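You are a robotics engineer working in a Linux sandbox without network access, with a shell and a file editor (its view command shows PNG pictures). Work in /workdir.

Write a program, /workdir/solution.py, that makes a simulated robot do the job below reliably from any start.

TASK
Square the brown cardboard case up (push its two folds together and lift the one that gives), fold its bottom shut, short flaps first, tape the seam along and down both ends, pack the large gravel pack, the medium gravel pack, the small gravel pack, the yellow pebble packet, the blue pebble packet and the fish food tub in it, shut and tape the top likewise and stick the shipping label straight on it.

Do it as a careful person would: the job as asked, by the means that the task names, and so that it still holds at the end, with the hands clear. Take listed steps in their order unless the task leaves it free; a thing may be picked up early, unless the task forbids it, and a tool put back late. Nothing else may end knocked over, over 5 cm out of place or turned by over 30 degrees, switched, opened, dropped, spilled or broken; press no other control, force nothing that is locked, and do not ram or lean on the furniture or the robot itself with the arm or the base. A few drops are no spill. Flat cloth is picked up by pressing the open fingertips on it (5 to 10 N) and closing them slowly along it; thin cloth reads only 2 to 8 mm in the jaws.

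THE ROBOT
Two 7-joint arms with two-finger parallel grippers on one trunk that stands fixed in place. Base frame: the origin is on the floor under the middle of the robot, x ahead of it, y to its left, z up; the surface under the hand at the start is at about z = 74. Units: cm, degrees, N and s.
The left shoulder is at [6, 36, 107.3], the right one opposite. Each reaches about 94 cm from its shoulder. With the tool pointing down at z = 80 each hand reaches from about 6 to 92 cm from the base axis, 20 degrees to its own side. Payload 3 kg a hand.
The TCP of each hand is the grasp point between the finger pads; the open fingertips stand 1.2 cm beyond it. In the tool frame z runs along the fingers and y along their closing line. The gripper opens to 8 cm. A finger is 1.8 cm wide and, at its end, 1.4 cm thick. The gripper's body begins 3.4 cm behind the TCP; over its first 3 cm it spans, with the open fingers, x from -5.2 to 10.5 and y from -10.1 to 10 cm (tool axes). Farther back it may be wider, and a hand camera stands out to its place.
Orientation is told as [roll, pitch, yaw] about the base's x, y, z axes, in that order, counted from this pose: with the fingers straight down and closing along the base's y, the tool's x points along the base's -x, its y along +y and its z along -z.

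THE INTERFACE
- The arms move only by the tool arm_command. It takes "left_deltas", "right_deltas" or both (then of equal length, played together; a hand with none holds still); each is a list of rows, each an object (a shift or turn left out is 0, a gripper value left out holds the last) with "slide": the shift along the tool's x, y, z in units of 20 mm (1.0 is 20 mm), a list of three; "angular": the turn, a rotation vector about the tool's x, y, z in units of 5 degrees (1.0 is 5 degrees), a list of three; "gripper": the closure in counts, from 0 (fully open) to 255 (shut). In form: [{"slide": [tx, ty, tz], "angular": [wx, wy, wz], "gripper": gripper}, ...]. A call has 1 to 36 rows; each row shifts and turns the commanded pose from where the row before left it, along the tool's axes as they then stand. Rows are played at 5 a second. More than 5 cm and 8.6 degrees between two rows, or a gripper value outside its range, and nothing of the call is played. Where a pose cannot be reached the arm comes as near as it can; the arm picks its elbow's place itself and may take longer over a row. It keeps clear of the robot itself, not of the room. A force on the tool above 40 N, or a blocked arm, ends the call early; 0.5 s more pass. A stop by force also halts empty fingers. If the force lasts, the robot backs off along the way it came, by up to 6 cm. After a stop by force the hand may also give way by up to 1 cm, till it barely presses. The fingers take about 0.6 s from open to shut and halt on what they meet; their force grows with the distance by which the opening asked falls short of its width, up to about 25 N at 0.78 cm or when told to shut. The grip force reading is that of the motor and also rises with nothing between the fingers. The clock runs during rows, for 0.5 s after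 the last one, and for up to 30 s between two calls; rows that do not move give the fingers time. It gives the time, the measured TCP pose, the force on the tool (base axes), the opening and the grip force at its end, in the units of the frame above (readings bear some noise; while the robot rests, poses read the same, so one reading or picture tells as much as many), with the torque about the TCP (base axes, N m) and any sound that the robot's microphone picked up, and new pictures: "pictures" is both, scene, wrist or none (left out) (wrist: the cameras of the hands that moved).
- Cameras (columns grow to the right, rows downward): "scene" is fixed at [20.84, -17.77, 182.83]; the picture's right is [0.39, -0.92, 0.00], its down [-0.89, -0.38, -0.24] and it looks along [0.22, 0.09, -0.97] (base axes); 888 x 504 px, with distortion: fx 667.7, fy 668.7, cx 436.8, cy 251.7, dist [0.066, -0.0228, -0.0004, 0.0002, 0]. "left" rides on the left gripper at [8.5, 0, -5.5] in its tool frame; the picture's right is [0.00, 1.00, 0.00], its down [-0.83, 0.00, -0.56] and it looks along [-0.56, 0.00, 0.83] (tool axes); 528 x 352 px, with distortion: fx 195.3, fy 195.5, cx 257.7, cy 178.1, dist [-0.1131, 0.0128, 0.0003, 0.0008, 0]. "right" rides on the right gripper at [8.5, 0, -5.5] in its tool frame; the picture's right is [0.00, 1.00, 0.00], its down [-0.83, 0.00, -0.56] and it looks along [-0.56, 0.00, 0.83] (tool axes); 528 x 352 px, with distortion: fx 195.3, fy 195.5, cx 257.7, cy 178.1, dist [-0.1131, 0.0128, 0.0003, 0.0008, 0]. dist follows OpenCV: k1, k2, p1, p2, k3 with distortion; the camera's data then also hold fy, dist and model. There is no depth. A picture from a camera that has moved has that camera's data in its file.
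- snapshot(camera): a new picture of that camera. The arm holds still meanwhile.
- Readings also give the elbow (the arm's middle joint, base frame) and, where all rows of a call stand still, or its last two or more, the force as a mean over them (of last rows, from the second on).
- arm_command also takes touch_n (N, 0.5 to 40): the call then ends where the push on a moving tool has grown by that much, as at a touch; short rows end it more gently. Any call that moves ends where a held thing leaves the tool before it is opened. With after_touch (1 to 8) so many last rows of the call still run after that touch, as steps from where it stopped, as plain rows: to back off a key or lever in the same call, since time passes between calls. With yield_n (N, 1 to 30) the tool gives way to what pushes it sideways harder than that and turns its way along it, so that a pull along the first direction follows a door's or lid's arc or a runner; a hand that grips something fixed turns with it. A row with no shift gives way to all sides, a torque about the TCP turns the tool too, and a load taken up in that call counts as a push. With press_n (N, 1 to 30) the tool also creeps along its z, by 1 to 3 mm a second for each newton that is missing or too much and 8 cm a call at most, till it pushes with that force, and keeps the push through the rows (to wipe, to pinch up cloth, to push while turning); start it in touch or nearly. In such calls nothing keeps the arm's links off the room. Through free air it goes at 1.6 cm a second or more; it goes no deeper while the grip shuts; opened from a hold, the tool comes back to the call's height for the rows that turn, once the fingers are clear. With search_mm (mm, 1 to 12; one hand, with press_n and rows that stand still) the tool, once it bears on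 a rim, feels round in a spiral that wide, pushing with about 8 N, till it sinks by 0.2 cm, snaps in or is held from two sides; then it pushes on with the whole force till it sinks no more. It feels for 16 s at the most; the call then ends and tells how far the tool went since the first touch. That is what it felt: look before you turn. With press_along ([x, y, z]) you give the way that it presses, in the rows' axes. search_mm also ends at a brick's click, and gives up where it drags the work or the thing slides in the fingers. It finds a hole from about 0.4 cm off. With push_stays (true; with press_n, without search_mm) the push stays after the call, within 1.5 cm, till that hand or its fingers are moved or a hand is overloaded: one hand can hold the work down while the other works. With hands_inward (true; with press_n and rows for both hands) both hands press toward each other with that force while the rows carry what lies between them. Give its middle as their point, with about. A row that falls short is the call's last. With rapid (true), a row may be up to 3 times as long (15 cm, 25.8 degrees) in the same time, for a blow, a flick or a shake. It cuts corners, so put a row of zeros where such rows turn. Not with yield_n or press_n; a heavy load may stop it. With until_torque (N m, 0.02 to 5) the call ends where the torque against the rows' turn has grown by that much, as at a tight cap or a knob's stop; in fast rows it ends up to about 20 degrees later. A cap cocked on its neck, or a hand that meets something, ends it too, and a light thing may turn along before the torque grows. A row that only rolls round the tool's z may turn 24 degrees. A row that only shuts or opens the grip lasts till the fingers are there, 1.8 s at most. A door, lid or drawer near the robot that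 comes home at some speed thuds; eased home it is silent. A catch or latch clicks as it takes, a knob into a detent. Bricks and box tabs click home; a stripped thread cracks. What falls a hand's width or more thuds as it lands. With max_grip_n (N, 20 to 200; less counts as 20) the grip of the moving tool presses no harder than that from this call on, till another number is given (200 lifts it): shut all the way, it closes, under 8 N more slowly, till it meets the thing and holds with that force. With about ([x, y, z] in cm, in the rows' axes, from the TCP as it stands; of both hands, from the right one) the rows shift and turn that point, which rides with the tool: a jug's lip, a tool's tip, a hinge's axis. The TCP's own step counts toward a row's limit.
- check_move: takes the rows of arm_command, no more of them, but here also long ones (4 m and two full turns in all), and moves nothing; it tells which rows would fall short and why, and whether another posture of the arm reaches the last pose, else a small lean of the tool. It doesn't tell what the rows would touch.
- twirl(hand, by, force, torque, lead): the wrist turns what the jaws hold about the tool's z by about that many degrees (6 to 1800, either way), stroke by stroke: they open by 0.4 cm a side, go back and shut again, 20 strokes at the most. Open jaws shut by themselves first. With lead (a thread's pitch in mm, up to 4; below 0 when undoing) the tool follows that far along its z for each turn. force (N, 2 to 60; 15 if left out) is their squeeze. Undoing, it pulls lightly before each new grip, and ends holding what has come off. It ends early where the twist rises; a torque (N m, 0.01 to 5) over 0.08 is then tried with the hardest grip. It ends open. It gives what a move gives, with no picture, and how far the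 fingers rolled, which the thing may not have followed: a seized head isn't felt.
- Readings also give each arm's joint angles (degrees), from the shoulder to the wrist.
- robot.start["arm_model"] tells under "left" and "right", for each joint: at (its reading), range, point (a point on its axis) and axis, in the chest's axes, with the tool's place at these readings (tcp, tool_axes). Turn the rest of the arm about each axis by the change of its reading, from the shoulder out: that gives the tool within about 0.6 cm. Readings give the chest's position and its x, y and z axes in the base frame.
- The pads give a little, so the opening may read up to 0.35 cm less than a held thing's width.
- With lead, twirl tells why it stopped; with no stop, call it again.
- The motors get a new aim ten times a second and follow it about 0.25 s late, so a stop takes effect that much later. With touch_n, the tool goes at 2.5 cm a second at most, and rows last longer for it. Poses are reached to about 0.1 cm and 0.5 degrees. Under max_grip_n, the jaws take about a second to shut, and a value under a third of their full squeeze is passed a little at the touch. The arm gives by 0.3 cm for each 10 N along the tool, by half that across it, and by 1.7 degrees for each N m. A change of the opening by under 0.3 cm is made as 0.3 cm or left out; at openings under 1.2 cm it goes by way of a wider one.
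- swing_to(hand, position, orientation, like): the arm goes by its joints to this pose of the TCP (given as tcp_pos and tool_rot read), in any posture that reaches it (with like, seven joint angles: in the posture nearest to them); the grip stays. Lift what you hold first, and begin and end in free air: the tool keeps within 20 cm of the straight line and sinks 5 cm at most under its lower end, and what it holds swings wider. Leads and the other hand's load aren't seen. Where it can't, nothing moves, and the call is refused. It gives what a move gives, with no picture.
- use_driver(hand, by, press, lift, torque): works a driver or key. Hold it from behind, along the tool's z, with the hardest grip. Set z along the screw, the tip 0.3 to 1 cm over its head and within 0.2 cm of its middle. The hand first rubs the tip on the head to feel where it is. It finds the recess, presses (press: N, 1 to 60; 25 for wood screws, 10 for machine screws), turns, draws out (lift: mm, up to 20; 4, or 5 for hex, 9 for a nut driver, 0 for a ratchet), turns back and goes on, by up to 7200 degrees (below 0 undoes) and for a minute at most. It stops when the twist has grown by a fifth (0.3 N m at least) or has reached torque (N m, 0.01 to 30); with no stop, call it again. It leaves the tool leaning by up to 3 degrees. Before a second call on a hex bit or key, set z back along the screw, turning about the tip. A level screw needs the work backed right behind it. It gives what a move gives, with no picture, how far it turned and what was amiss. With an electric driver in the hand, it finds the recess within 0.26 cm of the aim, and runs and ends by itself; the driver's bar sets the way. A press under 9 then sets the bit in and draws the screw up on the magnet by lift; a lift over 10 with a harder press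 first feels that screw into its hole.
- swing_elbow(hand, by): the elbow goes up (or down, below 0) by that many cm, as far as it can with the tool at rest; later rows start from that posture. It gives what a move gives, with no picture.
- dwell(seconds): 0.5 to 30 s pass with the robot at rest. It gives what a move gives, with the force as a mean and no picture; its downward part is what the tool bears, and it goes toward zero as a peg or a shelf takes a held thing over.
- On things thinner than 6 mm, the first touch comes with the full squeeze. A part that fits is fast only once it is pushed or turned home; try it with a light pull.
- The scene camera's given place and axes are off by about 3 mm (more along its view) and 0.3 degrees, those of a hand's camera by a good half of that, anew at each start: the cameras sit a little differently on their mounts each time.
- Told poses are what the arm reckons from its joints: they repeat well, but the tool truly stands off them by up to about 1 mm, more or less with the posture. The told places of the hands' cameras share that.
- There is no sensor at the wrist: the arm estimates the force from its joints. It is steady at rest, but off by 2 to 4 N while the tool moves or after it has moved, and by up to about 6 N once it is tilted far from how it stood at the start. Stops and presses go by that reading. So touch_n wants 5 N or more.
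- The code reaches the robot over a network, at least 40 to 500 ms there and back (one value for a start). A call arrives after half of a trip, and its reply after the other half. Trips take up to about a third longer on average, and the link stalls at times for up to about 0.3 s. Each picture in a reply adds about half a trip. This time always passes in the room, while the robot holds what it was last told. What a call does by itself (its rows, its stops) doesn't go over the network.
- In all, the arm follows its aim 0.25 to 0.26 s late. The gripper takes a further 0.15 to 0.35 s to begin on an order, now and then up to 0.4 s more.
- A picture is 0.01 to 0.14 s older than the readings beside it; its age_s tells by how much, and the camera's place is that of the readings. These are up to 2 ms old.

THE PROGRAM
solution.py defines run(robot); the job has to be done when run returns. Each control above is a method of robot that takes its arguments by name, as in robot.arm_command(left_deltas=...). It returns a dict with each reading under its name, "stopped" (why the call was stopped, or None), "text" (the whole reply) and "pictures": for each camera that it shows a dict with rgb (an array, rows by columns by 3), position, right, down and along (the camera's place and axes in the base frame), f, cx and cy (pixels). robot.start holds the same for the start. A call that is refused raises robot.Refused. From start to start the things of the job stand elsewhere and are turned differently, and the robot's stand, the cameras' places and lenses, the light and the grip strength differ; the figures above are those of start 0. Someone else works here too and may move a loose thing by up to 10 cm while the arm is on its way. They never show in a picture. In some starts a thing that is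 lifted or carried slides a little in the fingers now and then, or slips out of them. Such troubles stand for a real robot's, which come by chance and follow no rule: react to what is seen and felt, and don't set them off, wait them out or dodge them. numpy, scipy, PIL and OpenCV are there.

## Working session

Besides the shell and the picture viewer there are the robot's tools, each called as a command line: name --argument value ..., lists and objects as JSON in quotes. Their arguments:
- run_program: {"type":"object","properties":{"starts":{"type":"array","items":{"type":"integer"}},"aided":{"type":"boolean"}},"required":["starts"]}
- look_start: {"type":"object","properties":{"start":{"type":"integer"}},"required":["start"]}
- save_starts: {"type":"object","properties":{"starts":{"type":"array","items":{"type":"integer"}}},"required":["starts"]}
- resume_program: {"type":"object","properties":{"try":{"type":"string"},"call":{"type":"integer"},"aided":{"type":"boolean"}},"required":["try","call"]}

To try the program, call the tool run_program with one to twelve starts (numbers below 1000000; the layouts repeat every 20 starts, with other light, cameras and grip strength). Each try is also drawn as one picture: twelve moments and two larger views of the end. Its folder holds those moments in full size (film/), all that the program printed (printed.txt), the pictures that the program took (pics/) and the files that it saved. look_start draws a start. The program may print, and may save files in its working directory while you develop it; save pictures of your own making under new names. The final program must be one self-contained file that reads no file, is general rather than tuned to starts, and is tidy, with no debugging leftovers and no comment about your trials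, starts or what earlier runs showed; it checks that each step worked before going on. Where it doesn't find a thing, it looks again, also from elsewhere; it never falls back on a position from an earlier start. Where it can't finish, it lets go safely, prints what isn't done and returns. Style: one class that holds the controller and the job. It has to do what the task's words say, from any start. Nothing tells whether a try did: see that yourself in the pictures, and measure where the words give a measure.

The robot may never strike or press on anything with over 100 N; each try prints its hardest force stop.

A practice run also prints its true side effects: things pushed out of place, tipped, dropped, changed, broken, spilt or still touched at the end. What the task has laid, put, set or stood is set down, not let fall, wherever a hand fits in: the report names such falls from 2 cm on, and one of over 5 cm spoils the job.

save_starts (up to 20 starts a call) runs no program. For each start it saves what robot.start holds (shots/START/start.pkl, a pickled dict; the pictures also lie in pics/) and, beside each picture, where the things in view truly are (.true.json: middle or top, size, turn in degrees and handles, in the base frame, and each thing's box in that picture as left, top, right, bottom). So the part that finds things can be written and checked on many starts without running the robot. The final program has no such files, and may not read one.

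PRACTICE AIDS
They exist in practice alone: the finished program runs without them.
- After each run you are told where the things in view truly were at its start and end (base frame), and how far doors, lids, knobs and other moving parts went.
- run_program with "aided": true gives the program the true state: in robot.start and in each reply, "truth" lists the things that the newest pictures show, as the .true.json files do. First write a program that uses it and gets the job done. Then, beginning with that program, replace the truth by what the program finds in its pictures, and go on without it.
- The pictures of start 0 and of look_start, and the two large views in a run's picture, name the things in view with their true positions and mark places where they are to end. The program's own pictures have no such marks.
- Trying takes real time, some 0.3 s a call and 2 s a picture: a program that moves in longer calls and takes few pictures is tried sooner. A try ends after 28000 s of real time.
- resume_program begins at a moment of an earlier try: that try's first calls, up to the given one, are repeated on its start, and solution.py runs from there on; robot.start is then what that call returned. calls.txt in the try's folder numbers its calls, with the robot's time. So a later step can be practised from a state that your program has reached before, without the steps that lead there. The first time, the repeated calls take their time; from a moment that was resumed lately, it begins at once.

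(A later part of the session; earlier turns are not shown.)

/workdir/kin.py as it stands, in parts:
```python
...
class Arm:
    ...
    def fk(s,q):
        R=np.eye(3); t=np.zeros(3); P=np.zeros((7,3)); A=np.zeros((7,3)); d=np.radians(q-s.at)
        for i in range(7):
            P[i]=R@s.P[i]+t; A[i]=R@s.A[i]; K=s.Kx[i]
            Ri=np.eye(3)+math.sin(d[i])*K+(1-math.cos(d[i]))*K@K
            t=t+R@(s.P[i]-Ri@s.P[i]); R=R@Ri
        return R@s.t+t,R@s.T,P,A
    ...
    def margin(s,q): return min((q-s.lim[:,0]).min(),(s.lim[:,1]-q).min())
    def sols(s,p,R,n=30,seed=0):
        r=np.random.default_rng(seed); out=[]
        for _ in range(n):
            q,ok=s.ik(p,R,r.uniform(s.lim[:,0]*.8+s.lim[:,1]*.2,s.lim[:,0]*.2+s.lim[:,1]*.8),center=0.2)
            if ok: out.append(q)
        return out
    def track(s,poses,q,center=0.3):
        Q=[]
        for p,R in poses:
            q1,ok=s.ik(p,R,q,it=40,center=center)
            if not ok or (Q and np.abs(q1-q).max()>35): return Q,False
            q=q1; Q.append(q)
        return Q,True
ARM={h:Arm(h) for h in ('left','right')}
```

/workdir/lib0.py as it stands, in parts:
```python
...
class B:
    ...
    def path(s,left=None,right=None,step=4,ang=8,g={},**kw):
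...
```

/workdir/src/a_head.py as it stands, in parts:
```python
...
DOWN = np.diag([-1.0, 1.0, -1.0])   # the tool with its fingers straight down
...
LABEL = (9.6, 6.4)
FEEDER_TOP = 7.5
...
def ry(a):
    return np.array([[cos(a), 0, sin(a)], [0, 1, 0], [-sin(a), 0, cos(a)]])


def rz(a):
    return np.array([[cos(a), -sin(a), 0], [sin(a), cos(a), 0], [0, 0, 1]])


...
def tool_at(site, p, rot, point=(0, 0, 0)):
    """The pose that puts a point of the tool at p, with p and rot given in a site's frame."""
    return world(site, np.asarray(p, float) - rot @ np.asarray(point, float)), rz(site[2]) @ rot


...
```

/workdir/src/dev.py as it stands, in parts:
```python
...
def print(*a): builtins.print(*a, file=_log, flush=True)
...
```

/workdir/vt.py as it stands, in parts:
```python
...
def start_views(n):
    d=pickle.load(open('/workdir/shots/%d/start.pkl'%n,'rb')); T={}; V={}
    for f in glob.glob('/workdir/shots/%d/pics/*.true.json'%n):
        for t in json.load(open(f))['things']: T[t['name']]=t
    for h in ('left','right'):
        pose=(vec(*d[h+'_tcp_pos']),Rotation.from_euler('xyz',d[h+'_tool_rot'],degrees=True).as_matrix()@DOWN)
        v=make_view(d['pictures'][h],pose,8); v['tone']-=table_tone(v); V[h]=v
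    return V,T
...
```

run_program --starts '[1,0,10,12,14,17]' --aided true

```text
start 1: the program ran to its end; ended at 738 s after 322 calls; force stops 0; side effects: bead packet is still touched; picture: runs/107_start1/film.png
truly, at the start (base frame, cm): brown cardboard case middle [44.6, -13.7, 74.1], turned -95.0 degrees; large gravel pack middle [47.1, 15.1, 76.3], turned 4.0 degrees; brown cardboard case inside top [40.1, -13.3, 82.3], turned -95.0 degrees; medium gravel pack middle [46.2, 23.3, 76.0], turned 7.0 degrees; small gravel pack middle [45.3, 31.6, 75.8], turned 10.0 degrees; yellow pebble packet middle [36.4, 14.0, 75.7], turned 8.0 degrees; blue pebble packet middle [35.5, 22.2, 75.7], turned 3.0 degrees; fish food tub middle [34.7, 30.5, 76.3], turned 6.0 degrees; shipping label middle [63.6, -49.3, 81.5], turned -88.0 degrees; order tray middle [41.7, 22.9, 74.6], turned 6.0 degrees; teal t-shirt middle [71.1, 27.9, 77.4], its own corners (two of the hem, then the upper outer ends) [[72.3, 24.7, 75.2], [73.0, 27.3, 74.5], [79.8, 33.8, 74.5], [61.2, 25.2, 74.6]], the middle of its top edge [69.5, 32.3, 74.6], 21% lying open; pink washing tub middle [71.0, 27.8, 77.5], turned 0.0 degrees; brown cardboard case back top flap middle [52.2, -30.4, 75.0], turned to 0.0 degrees (shut 90.0, open 0.0); cardboard case leaflet middle [81.2, -11.6, 87.3], turned -82.0 degrees; brown cardboard case right top flap middle [51.5, -34.3, 74.4], turned to -0.0 degrees (shut 90.0, open 0.0); brown cardboard case front top flap middle [53.6, -14.4, 74.1], turned to 0.0 degrees (shut 90.0, open 0.0)
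truly, at the end (base frame, cm): brown cardboard case middle [53.9, -25.9, 79.1], turned -89.0 degrees; large gravel pack middle [45.4, -34.3, 76.6], turned -2.0 degrees; brown cardboard case inside top [45.8, -26.0, 74.7], turned -89.0 degrees; medium gravel pack middle [46.2, -18.9, 76.3], turned -2.0 degrees; small gravel pack middle [47.2, -26.4, 75.7], turned -2.0 degrees; yellow pebble packet middle [45.5, -33.3, 79.8], turned -1.0 degrees; blue pebble packet middle [36.3, 9.1, 90.7], turned -1.0 degrees; fish food tub middle [34.7, 30.5, 76.3], turned 6.0 degrees; shipping label middle [63.6, -49.3, 81.5], turned -88.0 degrees; brown cardboard case left top flap middle [45.6, -10.5, 86.0], turned to -56.9 degrees (shut 90.0, open 0.0); order tray middle [41.7, 22.9, 74.6], turned 6.0 degrees; brown cardboard case left wall middle [45.6, -13.9, 79.1], turned to 89.6 degrees (shut 90.0, open 0.0); brown cardboard case left bottom flap middle [45.7, -18.0, 74.5], turned to 90.0 degrees (shut 90.0, open 0.0); brown cardboard case back top flap middle [34.2, -26.2, 86.3], turned to -57.3 degrees (shut 90.0, open 0.0); brown cardboard case back wall middle [37.6, -26.2, 79.1], turned to 90.4 degrees (shut 90.0, open 0.0); brown cardboard case right top flap middle [45.9, -41.6, 86.0], turned to -57.2 degrees (shut 90.0, open 0.0)
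truly, parts that move: brown cardboard case back top flap turns from 90 (shut) to 0 (open) degrees: 0 at the start, -98.2 to 0.8 on the way, -57.3 at the end; brown cardboard case right top flap turns from 90 (shut) to 0 (open) degrees: -0 at the start, -98 to -0 on the way, -57.2 at the end; brown cardboard case front top flap turns from 90 (shut) to 0 (open) degrees: 0 at the start, -96 to 0.8 on the way, -55.9 at the end; brown cardboard case back wall turns from 90 (shut) to 0 (open) degrees: 178 at the start, 45.9 to 178 on the way, 90.4 at the end; brown cardboard case left top flap turns from 90 (shut) to 0 (open) degrees: 0 at the start, -97.6 to 0 on the way, -56.9 at the end; brown cardboard case right bottom flap turns from 90 (shut) to 0 (open) degrees: -0 at the start, -0 to 152.9 on the way, 90 at the end; brown cardboard case right wall turns from 90 (shut) to 0 (open) degrees: 2 at the start, 2 to 134.1 on the way, 89.6 at the end; brown cardboard case left wall turns from 90 (shut) to 0 (open) degrees: 2 at the start, 2 to 91.7 on the way, 89.6 at the end

start 0: the program ran to its end; ended at 1048 s after 524 calls; force stops 0; side effects: none; picture: runs/107_start0/film.png
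truly, at the start (base frame, cm): large gravel pack middle [37.7, 2.0, 76.3], turned -92.0 degrees; brown cardboard case inside top [44.5, -20.0, 82.3], turned -90.0 degrees; medium gravel pack middle [46.0, 2.0, 76.0], turned -89.0 degrees; small gravel pack middle [54.3, 2.0, 75.8], turned -86.0 degrees; yellow pebble packet middle [37.7, 12.7, 75.7], turned -88.0 degrees; blue pebble packet middle [46.0, 12.7, 75.7], turned -93.0 degrees; fish food tub middle [54.3, 12.7, 76.3], turned -90.0 degrees; shipping label middle [66.5, -55.0, 81.5], turned -90.0 degrees; brown cardboard case back wall middle [49.0, -36.0, 75.0], turned to 178.0 degrees (shut 90.0, open 0.0); brown cardboard case back bottom flap middle [40.0, -36.0, 75.0], turned to 0.0 degrees (shut 90.0, open 0.0); brown cardboard case back top flap middle [58.0, -36.0, 75.0], turned to 0.0 degrees (shut 90.0, open 0.0); order tray middle [46.0, 6.5, 74.6], turned -90.0 degrees; brown cardboard case front bottom flap middle [40.0, -20.0, 74.1], turned to 0.0 degrees (shut 90.0, open 0.0); brown cardboard case front top flap middle [58.0, -20.0, 74.1], turned to 0.0 degrees (shut 90.0, open 0.0); brown cardboard case left bottom flap middle [40.3, -16.0, 74.8], turned to 0.0 degrees (shut 90.0, open 0.0); brown cardboard case left wall middle [49.0, -16.0, 74.8], turned to 2.0 degrees (shut 90.0, open 0.0)
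truly, at the end (base frame, cm): brown cardboard case middle [55.2, -31.6, 79.1], turned -89.0 degrees; shipping label middle [43.2, -31.9, 84.3], turned 1.0 degrees; brown cardboard case right top flap middle [47.1, -40.0, 83.8], turned to 89.8 degrees (shut 90.0, open 0.0); brown cardboard case back top flap middle [42.9, -32.1, 84.1], turned to 90.1 degrees (shut 90.0, open 0.0); brown cardboard case right wall middle [47.2, -44.0, 79.1], turned to 88.8 degrees (shut 90.0, open 0.0); brown cardboard case front top flap middle [51.2, -31.6, 84.2], turned to 89.7 degrees (shut 90.0, open 0.0); brown cardboard case back wall middle [38.9, -32.1, 79.1], turned to 91.2 degrees (shut 90.0, open 0.0); brown cardboard case left top flap middle [47.0, -23.8, 83.8], turned to 89.8 degrees (shut 90.0, open 0.0)
truly, parts that move: brown cardboard case back wall turns from 90 (shut) to 0 (open) degrees: 178 at the start, 46.6 to 178 on the way, 91.2 at the end; brown cardboard case back bottom flap turns from 90 (shut) to 0 (open) degrees: 0 at the start, 0 to 90.4 on the way, 90 at the end; brown cardboard case back top flap turns from 90 (shut) to 0 (open) degrees: 0 at the start, -96.6 to 90.3 on the way, 90.1 at the end; brown cardboard case front bottom flap turns from 90 (shut) to 0 (open) degrees: 0 at the start, 0 to 90.4 on the way, 90 at the end; brown cardboard case front top flap turns from 90 (shut) to 0 (open) degrees: 0 at the start, -97.7 to 90 on the way, 89.7 at the end; brown cardboard case left bottom flap turns from 90 (shut) to 0 (open) degrees: 0 at the start, 0 to 149.1 on the way, 89.7 at the end; brown cardboard case left wall turns from 90 (shut) to 0 (open) degrees: 2 at the start, 2 to 133.4 on the way, 88.8 at the end; brown cardboard case left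 top flap turns from 90 (shut) to 0 (open) degrees: 0 at the start, -96.6 to 102 on the way, 89.8 at the end

start 10: the program ran to its end; ended at 1255 s after 539 calls; force stops 1, the hardest at 40 N; side effects: none; picture: runs/107_start10/film.png
truly, at the start (base frame, cm): brown cardboard case middle [49.0, -10.0, 74.1], turned -90.0 degrees; large gravel pack middle [37.7, 12.0, 76.3], turned -92.0 degrees; brown cardboard case inside top [44.5, -10.0, 82.3], turned -90.0 degrees; medium gravel pack middle [46.0, 12.0, 76.0], turned -89.0 degrees; small gravel pack middle [54.3, 12.0, 75.8], turned -86.0 degrees; yellow pebble packet middle [37.7, 22.7, 75.7], turned -88.0 degrees; blue pebble packet middle [46.0, 22.7, 75.7], turned -93.0 degrees; fish food tub middle [54.3, 22.7, 76.3], turned -90.0 degrees; shipping label middle [66.5, -45.0, 81.5], turned -90.0 degrees; brown cardboard case back wall middle [49.0, -26.0, 75.0], turned to 178.0 degrees (shut 90.0, open 0.0); brown cardboard case back bottom flap middle [40.0, -26.0, 75.0], turned to 0.0 degrees (shut 90.0, open 0.0); teal t-shirt middle [76.2, 32.9, 77.4], its own corners (two of the hem, then the upper outer ends) [[77.3, 29.7, 75.2], [78.0, 32.3, 74.5], [84.8, 38.7, 74.5], [66.2, 30.2, 74.6]], the middle of its top edge [74.5, 37.3, 74.6], 21% lying open; brown cardboard case back top flap middle [58.0, -26.0, 75.0], turned to 0.0 degrees (shut 90.0, open 0.0); pink washing tub middle [76.0, 32.8, 77.5], turned 0.0 degrees; brown cardboard case front bottom flap middle [40.0, -10.0, 74.1], turned to 0.0 degrees (shut 90.0, open 0.0); order tray middle [46.0, 16.5, 74.6], turned -90.0 degrees
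truly, at the end (base frame, cm): brown cardboard case middle [55.7, -21.2, 79.1], turned -89.0 degrees; shipping label middle [43.4, -20.8, 84.3], turned 1.0 degrees; brown cardboard case right top flap middle [47.6, -29.5, 83.8], turned to 89.7 degrees (shut 90.0, open 0.0); brown cardboard case right wall middle [47.7, -33.5, 79.1], turned to 89.1 degrees (shut 90.0, open 0.0); brown cardboard case back top flap middle [43.4, -21.5, 84.1], turned to 90.0 degrees (shut 90.0, open 0.0); order tray middle [46.0, 16.5, 74.6], turned -90.0 degrees; blue tape gun middle [49.3, -56.7, 76.9], turned 10.0 degrees
truly, parts that move: brown cardboard case back wall turns from 90 (shut) to 0 (open) degrees: 178 at the start, 46.2 to 178 on the way, 90.9 at the end; brown cardboard case back bottom flap turns from 90 (shut) to 0 (open) degrees: 0 at the start, 0 to 90.4 on the way, 90 at the end; brown cardboard case back top flap turns from 90 (shut) to 0 (open) degrees: 0 at the start, -102.8 to 90.1 on the way, 90 at the end; brown cardboard case front bottom flap turns from 90 (shut) to 0 (open) degrees: 0 at the start, 0 to 90.4 on the way, 90 at the end; brown cardboard case left wall turns from 90 (shut) to 0 (open) degrees: 2 at the start, 2 to 133.8 on the way, 89.1 at the end; brown cardboard case left bottom flap turns from 90 (shut) to 0 (open) degrees: 0 at the start, 0 to 150.3 on the way, 89.7 at the end; brown cardboard case front top flap turns from 90 (shut) to 0 (open) degrees: 0 at the start, -98.1 to 90.1 on the way, 89.7 at the end; brown cardboard case left top flap turns from 90 (shut) to 0 (open) degrees: 0 at the start, -97.5 to 102.6 on the way, 89.7 at the end

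start 12: the program ran to its end; ended at 1254 s after 540 calls; force stops 0; side effects: none; picture: runs/107_start12/film.png
truly, at the start (base frame, cm): brown cardboard case middle [41.2, -6.6, 74.1], turned -101.0 degrees; large gravel pack middle [31.0, 15.0, 76.3], turned -92.0 degrees; brown cardboard case inside top [36.8, -5.7, 82.3], turned -101.0 degrees; medium gravel pack middle [39.3, 14.9, 76.0], turned -89.0 degrees; small gravel pack middle [47.6, 14.9, 75.8], turned -86.0 degrees; yellow pebble packet middle [31.1, 25.7, 75.7], turned -88.0 degrees; blue pebble packet middle [39.4, 25.6, 75.7], turned -93.0 degrees; fish food tub middle [47.7, 25.6, 76.3], turned -90.0 degrees; shipping label middle [63.4, -44.9, 81.5], turned -89.0 degrees; brown cardboard case back top flap middle [46.9, -24.0, 75.0], turned to 0.0 degrees (shut 90.0, open 0.0); brown cardboard case right top flap middle [45.8, -27.9, 74.4], turned to -0.0 degrees (shut 90.0, open 0.0); brown cardboard case front top flap middle [50.1, -8.3, 74.1], turned to 0.0 degrees (shut 90.0, open 0.0); brown cardboard case back wall middle [38.1, -22.2, 75.0], turned to 178.0 degrees (shut 90.0, open 0.0); teal t-shirt middle [71.1, 32.9, 77.4], its own corners (two of the hem, then the upper outer ends) [[72.3, 29.7, 75.2], [72.9, 32.3, 74.5], [79.7, 38.8, 74.5], [61.2, 30.2, 74.6]], the middle of its top edge [69.4, 37.3, 74.6], 21% lying open; brown cardboard case left top flap middle [50.5, -4.3, 74.8], turned to 0.0 degrees (shut 90.0, open 0.0); brown cardboard case right wall middle [37.3, -26.2, 74.4], turned to 2.0 degrees (shut 90.0, open 0.0)
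truly, at the end (base frame, cm): brown cardboard case middle [53.9, -21.4, 79.1], turned -89.0 degrees; shipping label middle [41.6, -21.5, 84.3], turned 2.0 degrees; brown cardboard case right top flap middle [45.8, -29.8, 83.8], turned to 89.8 degrees (shut 90.0, open 0.0); brown cardboard case right wall middle [45.9, -33.8, 79.1], turned to 89.0 degrees (shut 90.0, open 0.0); brown cardboard case back top flap middle [41.7, -21.8, 84.1], turned to 90.1 degrees (shut 90.0, open 0.0); order tray middle [39.4, 19.5, 74.6], turned -91.0 degrees; blue tape gun middle [45.5, -60.7, 76.9], turned 7.0 degrees; brown cardboard case front top flap middle [49.9, -21.5, 84.1], turned to 89.7 degrees (shut 90.0, open 0.0)
truly, parts that move: brown cardboard case back top flap turns from 90 (shut) to 0 (open) degrees: 0 at the start, -96.2 to 90.2 on the way, 90.1 at the end; brown cardboard case right top flap turns from 90 (shut) to 0 (open) degrees: -0 at the start, -98.9 to 102 on the way, 89.8 at the end; brown cardboard case front top flap turns from 90 (shut) to 0 (open) degrees: 0 at the start, -98.8 to 89.7 on the way, 89.7 at the end; brown cardboard case back wall turns from 90 (shut) to 0 (open) degrees: 178 at the start, 46.7 to 178 on the way, 91 at the end; brown cardboard case left top flap turns from 90 (shut) to 0 (open) degrees: 0 at the start, -96.9 to 102.2 on the way, 89.8 at the end; brown cardboard case right wall turns from 90 (shut) to 0 (open) degrees: 2 at the start, 2 to 133.3 on the way, 89 at the end; brown cardboard case left bottom flap turns from 90 (shut) to 0 (open) degrees: 0 at the start, 0 to 150.4 on the way, 89.7 at the end; brown cardboard case left wall turns from 90 (shut) to 0 (open) degrees: 2 at the start, 2 to 90.3 on the way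, 89 at the end

start 14: the program ran to its end; ended at 1073 s after 534 calls; force stops 1, the hardest at 40 N; side effects: none; picture: runs/107_start14/film.png
truly, at the start (base frame, cm): brown cardboard case middle [42.0, -8.1, 74.1], turned -83.0 degrees; large gravel pack middle [31.4, 13.4, 76.3], turned -93.0 degrees; brown cardboard case inside top [37.6, -8.6, 82.3], turned -83.0 degrees; medium gravel pack middle [39.7, 13.2, 76.0], turned -90.0 degrees; small gravel pack middle [48.0, 13.1, 75.8], turned -87.0 degrees; yellow pebble packet middle [31.6, 24.1, 75.7], turned -89.0 degrees; blue pebble packet middle [39.9, 23.9, 75.7], turned -94.0 degrees; fish food tub middle [48.2, 23.8, 76.3], turned -91.0 degrees; shipping label middle [64.8, -44.0, 81.5], turned -91.0 degrees; cardboard case leaflet middle [76.3, -12.1, 87.3], turned -91.0 degrees; brown cardboard case back top flap middle [52.9, -22.9, 75.0], turned to 0.0 degrees (shut 90.0, open 0.0); brown cardboard case right top flap middle [53.0, -26.9, 74.4], turned to -0.0 degrees (shut 90.0, open 0.0); brown cardboard case front top flap middle [51.0, -7.0, 74.1], turned to 0.0 degrees (shut 90.0, open 0.0); brown cardboard case back wall middle [43.9, -24.0, 75.0], turned to 178.0 degrees (shut 90.0, open 0.0); brown cardboard case left top flap middle [50.2, -3.1, 74.8], turned to 0.0 degrees (shut 90.0, open 0.0); brown cardboard case right wall middle [44.3, -28.0, 74.4], turned to 2.0 degrees (shut 90.0, open 0.0)
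truly, at the end (base frame, cm): brown cardboard case middle [54.1, -21.1, 79.1], turned -90.0 degrees; shipping label middle [41.5, -21.6, 84.3], turned 1.0 degrees; brown cardboard case right top flap middle [45.8, -29.6, 83.8], turned to 89.9 degrees (shut 90.0, open 0.0); brown cardboard case right wall middle [46.0, -33.6, 79.1], turned to 87.7 degrees (shut 90.0, open 0.0); brown cardboard case back top flap middle [41.8, -21.8, 84.1], turned to 90.2 degrees (shut 90.0, open 0.0); order tray middle [39.8, 17.7, 74.6], turned -91.0 degrees; blue tape gun middle [44.0, -58.9, 76.9], turned 10.0 degrees; brown cardboard case front top flap middle [50.0, -21.1, 84.1], turned to 89.9 degrees (shut 90.0, open 0.0)
truly, parts that move: brown cardboard case back top flap turns from 90 (shut) to 0 (open) degrees: 0 at the start, -94.8 to 90.3 on the way, 90.2 at the end; brown cardboard case right top flap turns from 90 (shut) to 0 (open) degrees: -0 at the start, -97.8 to 101.2 on the way, 89.9 at the end; brown cardboard case front top flap turns from 90 (shut) to 0 (open) degrees: 0 at the start, -97.4 to 90 on the way, 89.9 at the end; brown cardboard case back wall turns from 90 (shut) to 0 (open) degrees: 178 at the start, 46.2 to 178 on the way, 92.3 at the end; brown cardboard case left top flap turns from 90 (shut) to 0 (open) degrees: 0 at the start, -95.8 to 102.3 on the way, 89.9 at the end; brown cardboard case right wall turns from 90 (shut) to 0 (open) degrees: 2 at the start, 2 to 133.8 on the way, 87.7 at the end; brown cardboard case left wall turns from 90 (shut) to 0 (open) degrees: 2 at the start, 2 to 133.8 on the way, 87.7 at the end; brown cardboard case left bottom flap turns from 90 (shut) to 0 (open) degrees: 0 at the start, 0 to 151.2 on the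 way, 89.7 at the end

start 17: the program ran to its end; ended at 971 s after 499 calls; force stops 0; side effects: none; picture: runs/107_start17/film.png
truly, at the start (base frame, cm): brown cardboard case middle [44.0, -10.0, 74.1], turned -90.0 degrees; large gravel pack middle [32.7, 12.0, 76.3], turned -92.0 degrees; brown cardboard case inside top [39.5, -10.0, 82.3], turned -90.0 degrees; medium gravel pack middle [41.0, 12.0, 76.0], turned -89.0 degrees; small gravel pack middle [49.3, 12.0, 75.8], turned -86.0 degrees; yellow pebble packet middle [32.7, 22.7, 75.7], turned -88.0 degrees; blue pebble packet middle [41.0, 22.7, 75.7], turned -93.0 degrees; fish food tub middle [49.3, 22.7, 76.3], turned -90.0 degrees; shipping label middle [61.5, -45.0, 81.5], turned -90.0 degrees; teal t-shirt middle [71.1, 32.9, 77.4], its own corners (two of the hem, then the upper outer ends) [[72.3, 29.7, 75.2], [72.9, 32.3, 74.5], [79.7, 38.8, 74.5], [61.2, 30.2, 74.6]], the middle of its top edge [69.4, 37.3, 74.6], 21% lying open; pink washing tub middle [71.0, 32.8, 77.5], turned 0.0 degrees; brown cardboard case back top flap middle [53.1, -26.0, 75.0], turned to 0.0 degrees (shut 90.0, open 0.0); cardboard case leaflet middle [74.0, -12.0, 87.3], turned -90.0 degrees; order tray middle [41.0, 16.5, 74.6], turned -90.0 degrees; brown cardboard case back wall middle [44.0, -26.0, 75.0], turned to 178.0 degrees (shut 90.0, open 0.0); label feeder middle [65.0, -45.0, 77.7], turned -90.0 degrees
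truly, at the end (base frame, cm): brown cardboard case middle [53.9, -21.0, 79.1], turned -88.0 degrees; shipping label middle [61.5, -45.0, 81.5], turned -90.0 degrees; brown cardboard case right wall middle [46.2, -33.5, 79.1], turned to 89.5 degrees (shut 90.0, open 0.0); brown cardboard case right top flap middle [46.0, -29.5, 83.8], turned to 89.9 degrees (shut 90.0, open 0.0); label feeder middle [65.0, -45.0, 77.7], turned -90.0 degrees; blue tape gun middle [44.1, -57.1, 76.9], turned 8.0 degrees; brown cardboard case left top flap middle [45.4, -13.3, 83.8], turned to 89.9 degrees (shut 90.0, open 0.0); brown cardboard case left wall middle [45.2, -9.2, 79.1], turned to 89.5 degrees (shut 90.0, open 0.0); brown cardboard case front top flap middle [49.8, -21.2, 84.1], turned to 90.0 degrees (shut 90.0, open 0.0); brown cardboard case back top flap middle [41.6, -21.6, 84.1], turned to 90.2 degrees (shut 90.0, open 0.0); order tray middle [41.0, 16.5, 74.6], turned -90.0 degrees; brown cardboard case back wall middle [37.6, -21.8, 79.1], turned to 90.5 degrees (shut 90.0, open 0.0); cardboard case leaflet middle [75.1, -12.2, 87.3], turned -87.0 degrees
truly, parts that move: brown cardboard case back top flap turns from 90 (shut) to 0 (open) degrees: 0 at the start, -98.3 to 90.3 on the way, 90.2 at the end; brown cardboard case back wall turns from 90 (shut) to 0 (open) degrees: 178 at the start, 46.1 to 178 on the way, 90.5 at the end; brown cardboard case front top flap turns from 90 (shut) to 0 (open) degrees: 0 at the start, -98.4 to 90 on the way, 90 at the end; brown cardboard case left top flap turns from 90 (shut) to 0 (open) degrees: 0 at the start, -97.9 to 101.7 on the way, 89.9 at the end; brown cardboard case back bottom flap turns from 90 (shut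) to 0 (open) degrees: 0 at the start, 0 to 90.3 on the way, 90 at the end; brown cardboard case left wall turns from 90 (shut) to 0 (open) degrees: 2 at the start, 2 to 133.9 on the way, 89.5 at the end; brown cardboard case left bottom flap turns from 90 (shut) to 0 (open) degrees: 0 at the start, 0 to 150 on the way, 89.7 at the end; brown cardboard case front bottom flap turns from 90 (shut) to 0 (open) degrees: 0 at the start, 0 to 90.5 on the way, 90 at the end
```

```bash
cd /workdir; ./sm.sh 6 | grep -v "label seen\|label(\|^    q"
```

```text
== 107_start0
tape 0.0 6.5 6.0
tape 0.0 7.0 7.0
  truth end t=1048 bT=90 fT=90 lT=90 rT=90 rW=89
l(-1.2 -7.5 2.6)t0 m(-0.9 7.2 2.3)t0 s(0.3 -0.1 1.7)t0 y(-1.1 -6.6 5.7)t3 b(-1.0 6.8 5.2)t1 t(0.2 0.0 5.0)t1
== 107_start1
tape 0.0 6.5 6.0
place:1209 L(36.8 4.3 87.3) F(-2 0 -5) w4.58 R(30.0 -62.0 116.1) F(-1 0 1) bB=90 bT=-57 lB=90 lT=-57 lW=90 c309 TROUBLE the left hand fell short of its aim
Trying again, as the left hand fell short of its aim.
let_go_le:1222 L(36.6 5.4 88.4) F(1 -3 -2) w4.58 R(30.0 -62.0 116.1) F(-1 -1 2) bB=90 bT=-57 lB=90 lT=-57 lW=90 c311 TROUBLE the left hand fell short of its aim
Trying again, as the left hand fell short of its aim.
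let_go_le:1222 L(36.4 6.5 89.1) F(0 -2 -4) w4.58 R(30.0 -62.0 116.1) F(-2 0 1) bB=90 bT=-57 lB=90 lT=-57 lW=90 c313 TROUBLE the left hand fell short of its aim
Trying again, as the left hand fell short of its aim.
let_go_le:1222 L(36.3 7.5 90.2) F(-1 -1 -2) w4.58 R(30.0 -62.0 116.1) F(-1 0 0) bB=90 bT=-57 lB=90 lT=-57 lW=90 c315 TROUBLE the left hand fell short of its aim
Trying again, as the left hand fell short of its aim.
let_go_le:1222 L(36.2 8.3 91.3) F(0 -2 -3) w4.58 R(30.0 -62.0 116.1) F(-2 0 0) bB=90 bT=-57 lB=90 lT=-57 lW=90 c317 TROUBLE the left hand fell short of its aim
Trying again, as the left hand fell short of its aim.
let_go_le:1222 L(36.1 9.2 91.9) F(0 -2 -4) w4.58 R(30.0 -62.0 116.1) F(0 -1 0) bT=-57 lB=90 lT=-57 lW=90 rT=-57 c319 TROUBLE the left hand fell short of its aim
ABORT the left hand fell short of its aim ['do_pack:1383', 'pack:1474', 'pack:1245', 'retry:558', 'recover:1242', 'let_go_left:1222', 'go:499']
  truth abort t=736 bT=-57 lB=90 lT=-57 lW=90 rT=-57
l(-0.4 -7.4 2.6)t0 m(-0.1 7.4 2.3)t0 s(1.0 -0.0 1.7)t0 y(-0.6 -7.0 5.8)t3
== 107_start10
tape 0.0 6.0 6.0
   slid bT=86 fB=90 fT=84 lB=90 lT=89 lW=89
Trying again, as the tape gun does not sit right in the fingers.
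tape 0.0 7.0 7.0
  truth end t=1253 bT=90 rT=90 rW=89
l(-0.6 -7.7 2.6)t0 m(-0.5 6.7 2.3)t0 s(0.9 0.2 1.7)t0 y(-0.7 -6.5 5.8)t3 b(-0.6 7.2 5.2)t1 t(0.7 0.2 5.0)t1
== 107_start12
tape 0.0 6.8 6.5
place:1209 L(37.8 3.0 93.7) F(0 0 -1) w2.03 R(30.0 -62.0 116.0) F(-1 -2 0) bB=90 bT=-56 lB=92 lT=-57 lW=89 c266 TROUBLE stopped in row 16 (left hand): the held thing left the tool
Trying again, as stopped in row 16 (left hand): the held thing left the tool.
tape 0.0 7.0 7.0
  truth end t=1252 bT=90 fT=90 rT=90 rW=89
l(-0.8 -8.5 2.6)t0 m(0.6 7.3 2.3)t0 s(0.9 -0.0 1.7)t0 y(-0.8 -6.9 5.8)t3 b(-1.1 6.7 5.2)t3 t(0.1 -0.0 5.0)t1
== 107_start14
tape 0.0 7.0 6.2
tape 0.0 7.0 7.0
take_labe:1260 L(44.2 2.6 100.9) F(-1 2 0) R(56.3 -43.9 91.7) F(1 -2 1) w4.00 fT=90 lT=90 lW=88 rT=90 c469 TROUBLE the right hand fell short of its aim
Trying again, as the right hand fell short of its aim.
back_out:549 L(44.2 2.6 101.0) F(-1 2 -1) R(56.3 -43.9 100.5) F(0 -2 0) fT=90 lT=90 lW=88 rT=90 c471 TROUBLE the right hand fell short of its aim
  truth end t=1073 bT=90 fT=90 rT=90 rW=88
l(-0.4 -8.6 2.6)t0 m(0.6 7.4 2.3)t0 s(0.9 0.2 1.7)t0 y(-0.5 -6.4 5.7)t3 b(-0.7 6.7 5.2)t3 t(0.2 0.2 5.0)t1
== 107_start17
c82 case(46.2 -21.0 1.9 5.7)  err(-0.0 -0.1 1.0) q0.81 lW=86
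tape 0.0 6.5 5.8
tape 0.0 7.0 7.0
take_labe:1260 L(43.6 2.5 101.0) F(1 1 0) R(52.6 -45.1 92.6) F(-1 2 1) w3.98 lT=90 lW=90 rB=90 rT=90 c476 TROUBLE the right hand fell short of its aim
Trying again, as the right hand fell short of its aim.
take_labe:1260 L(43.6 2.4 100.9) F(2 0 -1) R(52.7 -45.1 92.5) F(-2 0 1) w3.98 lT=90 lW=90 rB=90 rT=90 c486 TROUBLE the right hand fell short of its aim
Trying again, as the right hand fell short of its aim.
take_labe:1260 L(43.6 2.4 100.9) F(1 1 -1) R(52.7 -45.1 92.3) F(-1 0 0) w3.98 lT=90 lW=90 rB=90 rT=90 c496 TROUBLE the right hand fell short of its aim
ABORT the right hand fell short of its aim ['do_label:1397', 'retry:559', 'take:1393', 'take_label:1260', 'go:499']
  truth abort t=971 bT=90 fT=90 lT=90 lW=90 rT=90
l(-0.5 -8.0 2.6)t0 m(0.2 7.3 2.3)t0 s(1.0 0.1 1.7)t0 y(-0.6 -7.0 5.8)t3 b(-0.5 7.2 5.2)t1 t(0.4 -0.0 5.0)t1
```

```bash
cd /workdir; grep -A1 TROUBLE runs/107_start1/log.txt | grep "^    q" | head -3; grep -A1 TROUBLE runs/107_start17/log.txt | grep "^    q" | head -2;  grep -A1 TROUBLE runs/107_start14/log.txt | grep "^    q"; for s in 10 14; do grep -n "stop" runs/107_start$s/calls.txt | head -3; cat runs/107_start$s/printed.txt | tail -2; done; grep -n "c[0-9]* case\|c[0-9]* flat" runs/107_start1[04]/log.txt | cut -c1-60 | head -8; ls runs/107_start1/s0[23]*
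```

```text
    q (-98 -27 141 119 -162 -32 32) (-15 -42 -25 140 -17 80 -31) []
    q (-97 -26 140 120 -163 -33 33) (-15 -42 -25 140 -17 80 -31) []
    q (-98 -24 139 122 -163 -33 31) (-15 -42 -25 140 -17 80 -31) []
    q (11 -4 30 132 2 51 40) (101 -16 -116 163 0 -33 70) []
    q (11 -4 30 132 2 51 40) (95 -21 -109 163 6 -33 61) []
    q (11 -3 30 131 2 51 40) (132 -15 -142 157 0 -33 76) []
    q (11 -3 30 131 2 51 40) (140 4 -161 154 -43 -20 119) []
    q (11 -3 30 131 2 51 40) (141 4 -161 155 -43 -20 119) []
runs/107_start10/log.txt:2:c14 flat case(49.1 2.3 -0.2)  err
runs/107_start10/log.txt:3:c26 flat case(49.1 1.0 0.2)  err(
runs/107_start10/log.txt:4:c64 case(48.8 -25.5 0.1 -1.9)  er
runs/107_start10/log.txt:5:c83 case(48.2 -20.6 -0.6 -0.0)  e
runs/107_start10/log.txt:6:c111 case(48.4 -20.3 -1.3 1.7)  e
runs/107_start10/log.txt:8:c183 case(48.4 -20.4 -1.1 2.2)  e
runs/107_start10/log.txt:10:c202 case(48.0 -20.8 -0.6 1.8)  
runs/107_start10/log.txt:11:c221 case(48.1 -20.9 -0.5 1.2)  
runs/107_start1/s0211.pkl
runs/107_start1/s0238.pkl
runs/107_start1/s0244.pkl
runs/107_start1/s0258.pkl
runs/107_start1/s0272.pkl
runs/107_start1/s0286.pkl
runs/107_start1/s0300.pkl
```

```bash
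cd /workdir; cat > tmp/t21.py <<'E'
import sys; sys.path.insert(0,'/workdir')
from vt import *
from kin import ARM
A=ARM['right']
def at_label(label, along, up): return tool_at(label, (along - LABEL[0] / 2, 0, FEEDER_TOP + up), ry(-45) @ rz(-90) @ DOWN)
for lab in ((61.5,-45,0),(66.5,-55,0),(81.5,-45,0)):
    S=A.sols(*at_label(lab,-3,1.9),n=60); S.sort(key=lambda q:-A.margin(q)); print(lab); seen=[]
    for q in S:
        if any(abs(q-s).max()<45 for s in seen): continue
        seen.append(q)
        Q,ok=A.track([at_label(lab,-3,u) for u in np.arange(2,36,2)],q)
        Q2,ok2=A.track([at_label(lab,a,1.9) for a in np.arange(-3,3,1)]+[at_label(lab,2.5,u) for u in range(3,10,2)],q)
        print('  ',np.round(q).astype(int),'m%.0f'%A.margin(q),'elbow',np.round(A.fk(q)[2][3]),'up',len(Q),'%.0f'%min(map(A.margin,Q)),np.round(Q[-1]).astype(int),ok2,'%.0f'%min(map(A.margin,Q2)))
        if len(seen)>4: break
E
python3 tmp/t21.py; python3 - <<'E'
import sys; sys.path.insert(0,'/workdir')
from vt import *
print([(n,)+tuple(start_views(n)[1]['shipping label']['centre'][:2]) for n in range(20)])
E
ls runs/107_start17/s04*; grep "label(" runs/107_start17/log.txt | head -1
```

```text
(61.5, -45, 0)
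   [-108  -51  110  148  144   46  -21] m20 elbow [ 22. -13. 125.] up 17 20 [-67 -48  49 147  78  44  26] True 20
   [ 71  49 -70 147 144  45 -23] m20 elbow [ 22. -14. 126.] up 17 20 [ 104   57 -126  146   85   54   24] True 20
   [  83  -56 -113  142 -151   27 -179] m13 elbow [ 10. -65. 122.] up 17 1 [ -30  -12    7  122 -145  -32 -136] True 13
   [-104   70   69  145 -146   34 -196] m13 elbow [  6. -68. 115.] up 14 0 [-159   12  143  127 -164  -20 -122] True 14
   [ 11  16 -20 141 155  23 -69] m9 elbow [ 22. -36. 136.] up 16 1 [ 60 -29 -53 127 131 -32 -56] True 9
(66.5, -55, 0)
   [ 31  34 -49 132 132  36 -38] m32 elbow [ 28. -30. 131.] up 17 32 [  7 -18 -25 139  26  15  47] True 32
   [-133  -49  116  135  133   48  -25] m31 elbow [ 29. -22. 125.] up 17 30 [-95 -40  62 133  83  51  15] True 30
   [-34  24  15 126 140  15 -70] m24 elbow [ 24. -46. 133.] up 17 25 [-39 -16  19 136  52  23  29] True 25
   [ -87   51   55  123 -152    9 -174] m12 elbow [ 14. -63. 124.] up 15 2 [ -67    6   35  111 -140  -31 -151] True 15
   [  83  -63 -118  127 -138   17 -200] m9 elbow [ 10. -67. 118.] up 16 0 [  98   -7 -127  107 -149  -33 -142] True 19
(81.5, -45, 0)
   [ 38  51 -45 107 128  25 -13] m36 elbow [ 32. -23. 123.] up 17 36 [ 63  17 -73 114  53  22  44] True 36
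   [-130  -64  120  110  130   37    0] m34 elbow [ 31. -17. 118.] up 17 33 [-111  -48   86  111   87   48   32] True 26
   [ -48   50   37  101 -135    7 -169] m29 elbow [ 29. -54. 123.] up 13 1 [   9   27  -31   87 -131  -32 -138] True 17
   [ -4  40   1  98 142   4 -55] m22 elbow [ 32. -38. 126.] up 17 26 [ 21   6 -28 117  27  14  61] True 26
   [ 141  -46 -152   97 -146    3 -151] m12 elbow [ 30. -50. 124.] up 8 2 [ 116  -38 -127  112  -95   10 -207] True 3
[(0, 66.5, -55.0), (1, 63.6, -49.3), (2, 71.5, -45.0), (3, 66.9, -50.0), (4, 72.0, -44.7), (5, 76.5, -50.0), (6, 81.5, -45.0), (7, 69.5, -44.8), (8, 81.5, -45.0), (9, 81.5, -45.0), (10, 66.5, -45.0), (11, 66.5, -45.0), (12, 63.4, -44.9), (13, 74.5, -44.9), (14, 64.8, -44.0), (15, 61.5, -55.0), (16, 71.5, -45.0), (17, 61.5, -45.0), (18, 61.5, -45.0), (19, 61.5, -45.0)]
runs/107_start17/s0465.pkl
c472 label(61.1 -45.1 -0.7)  err(-0.4 -0.1 -0.7) q0.51 
```

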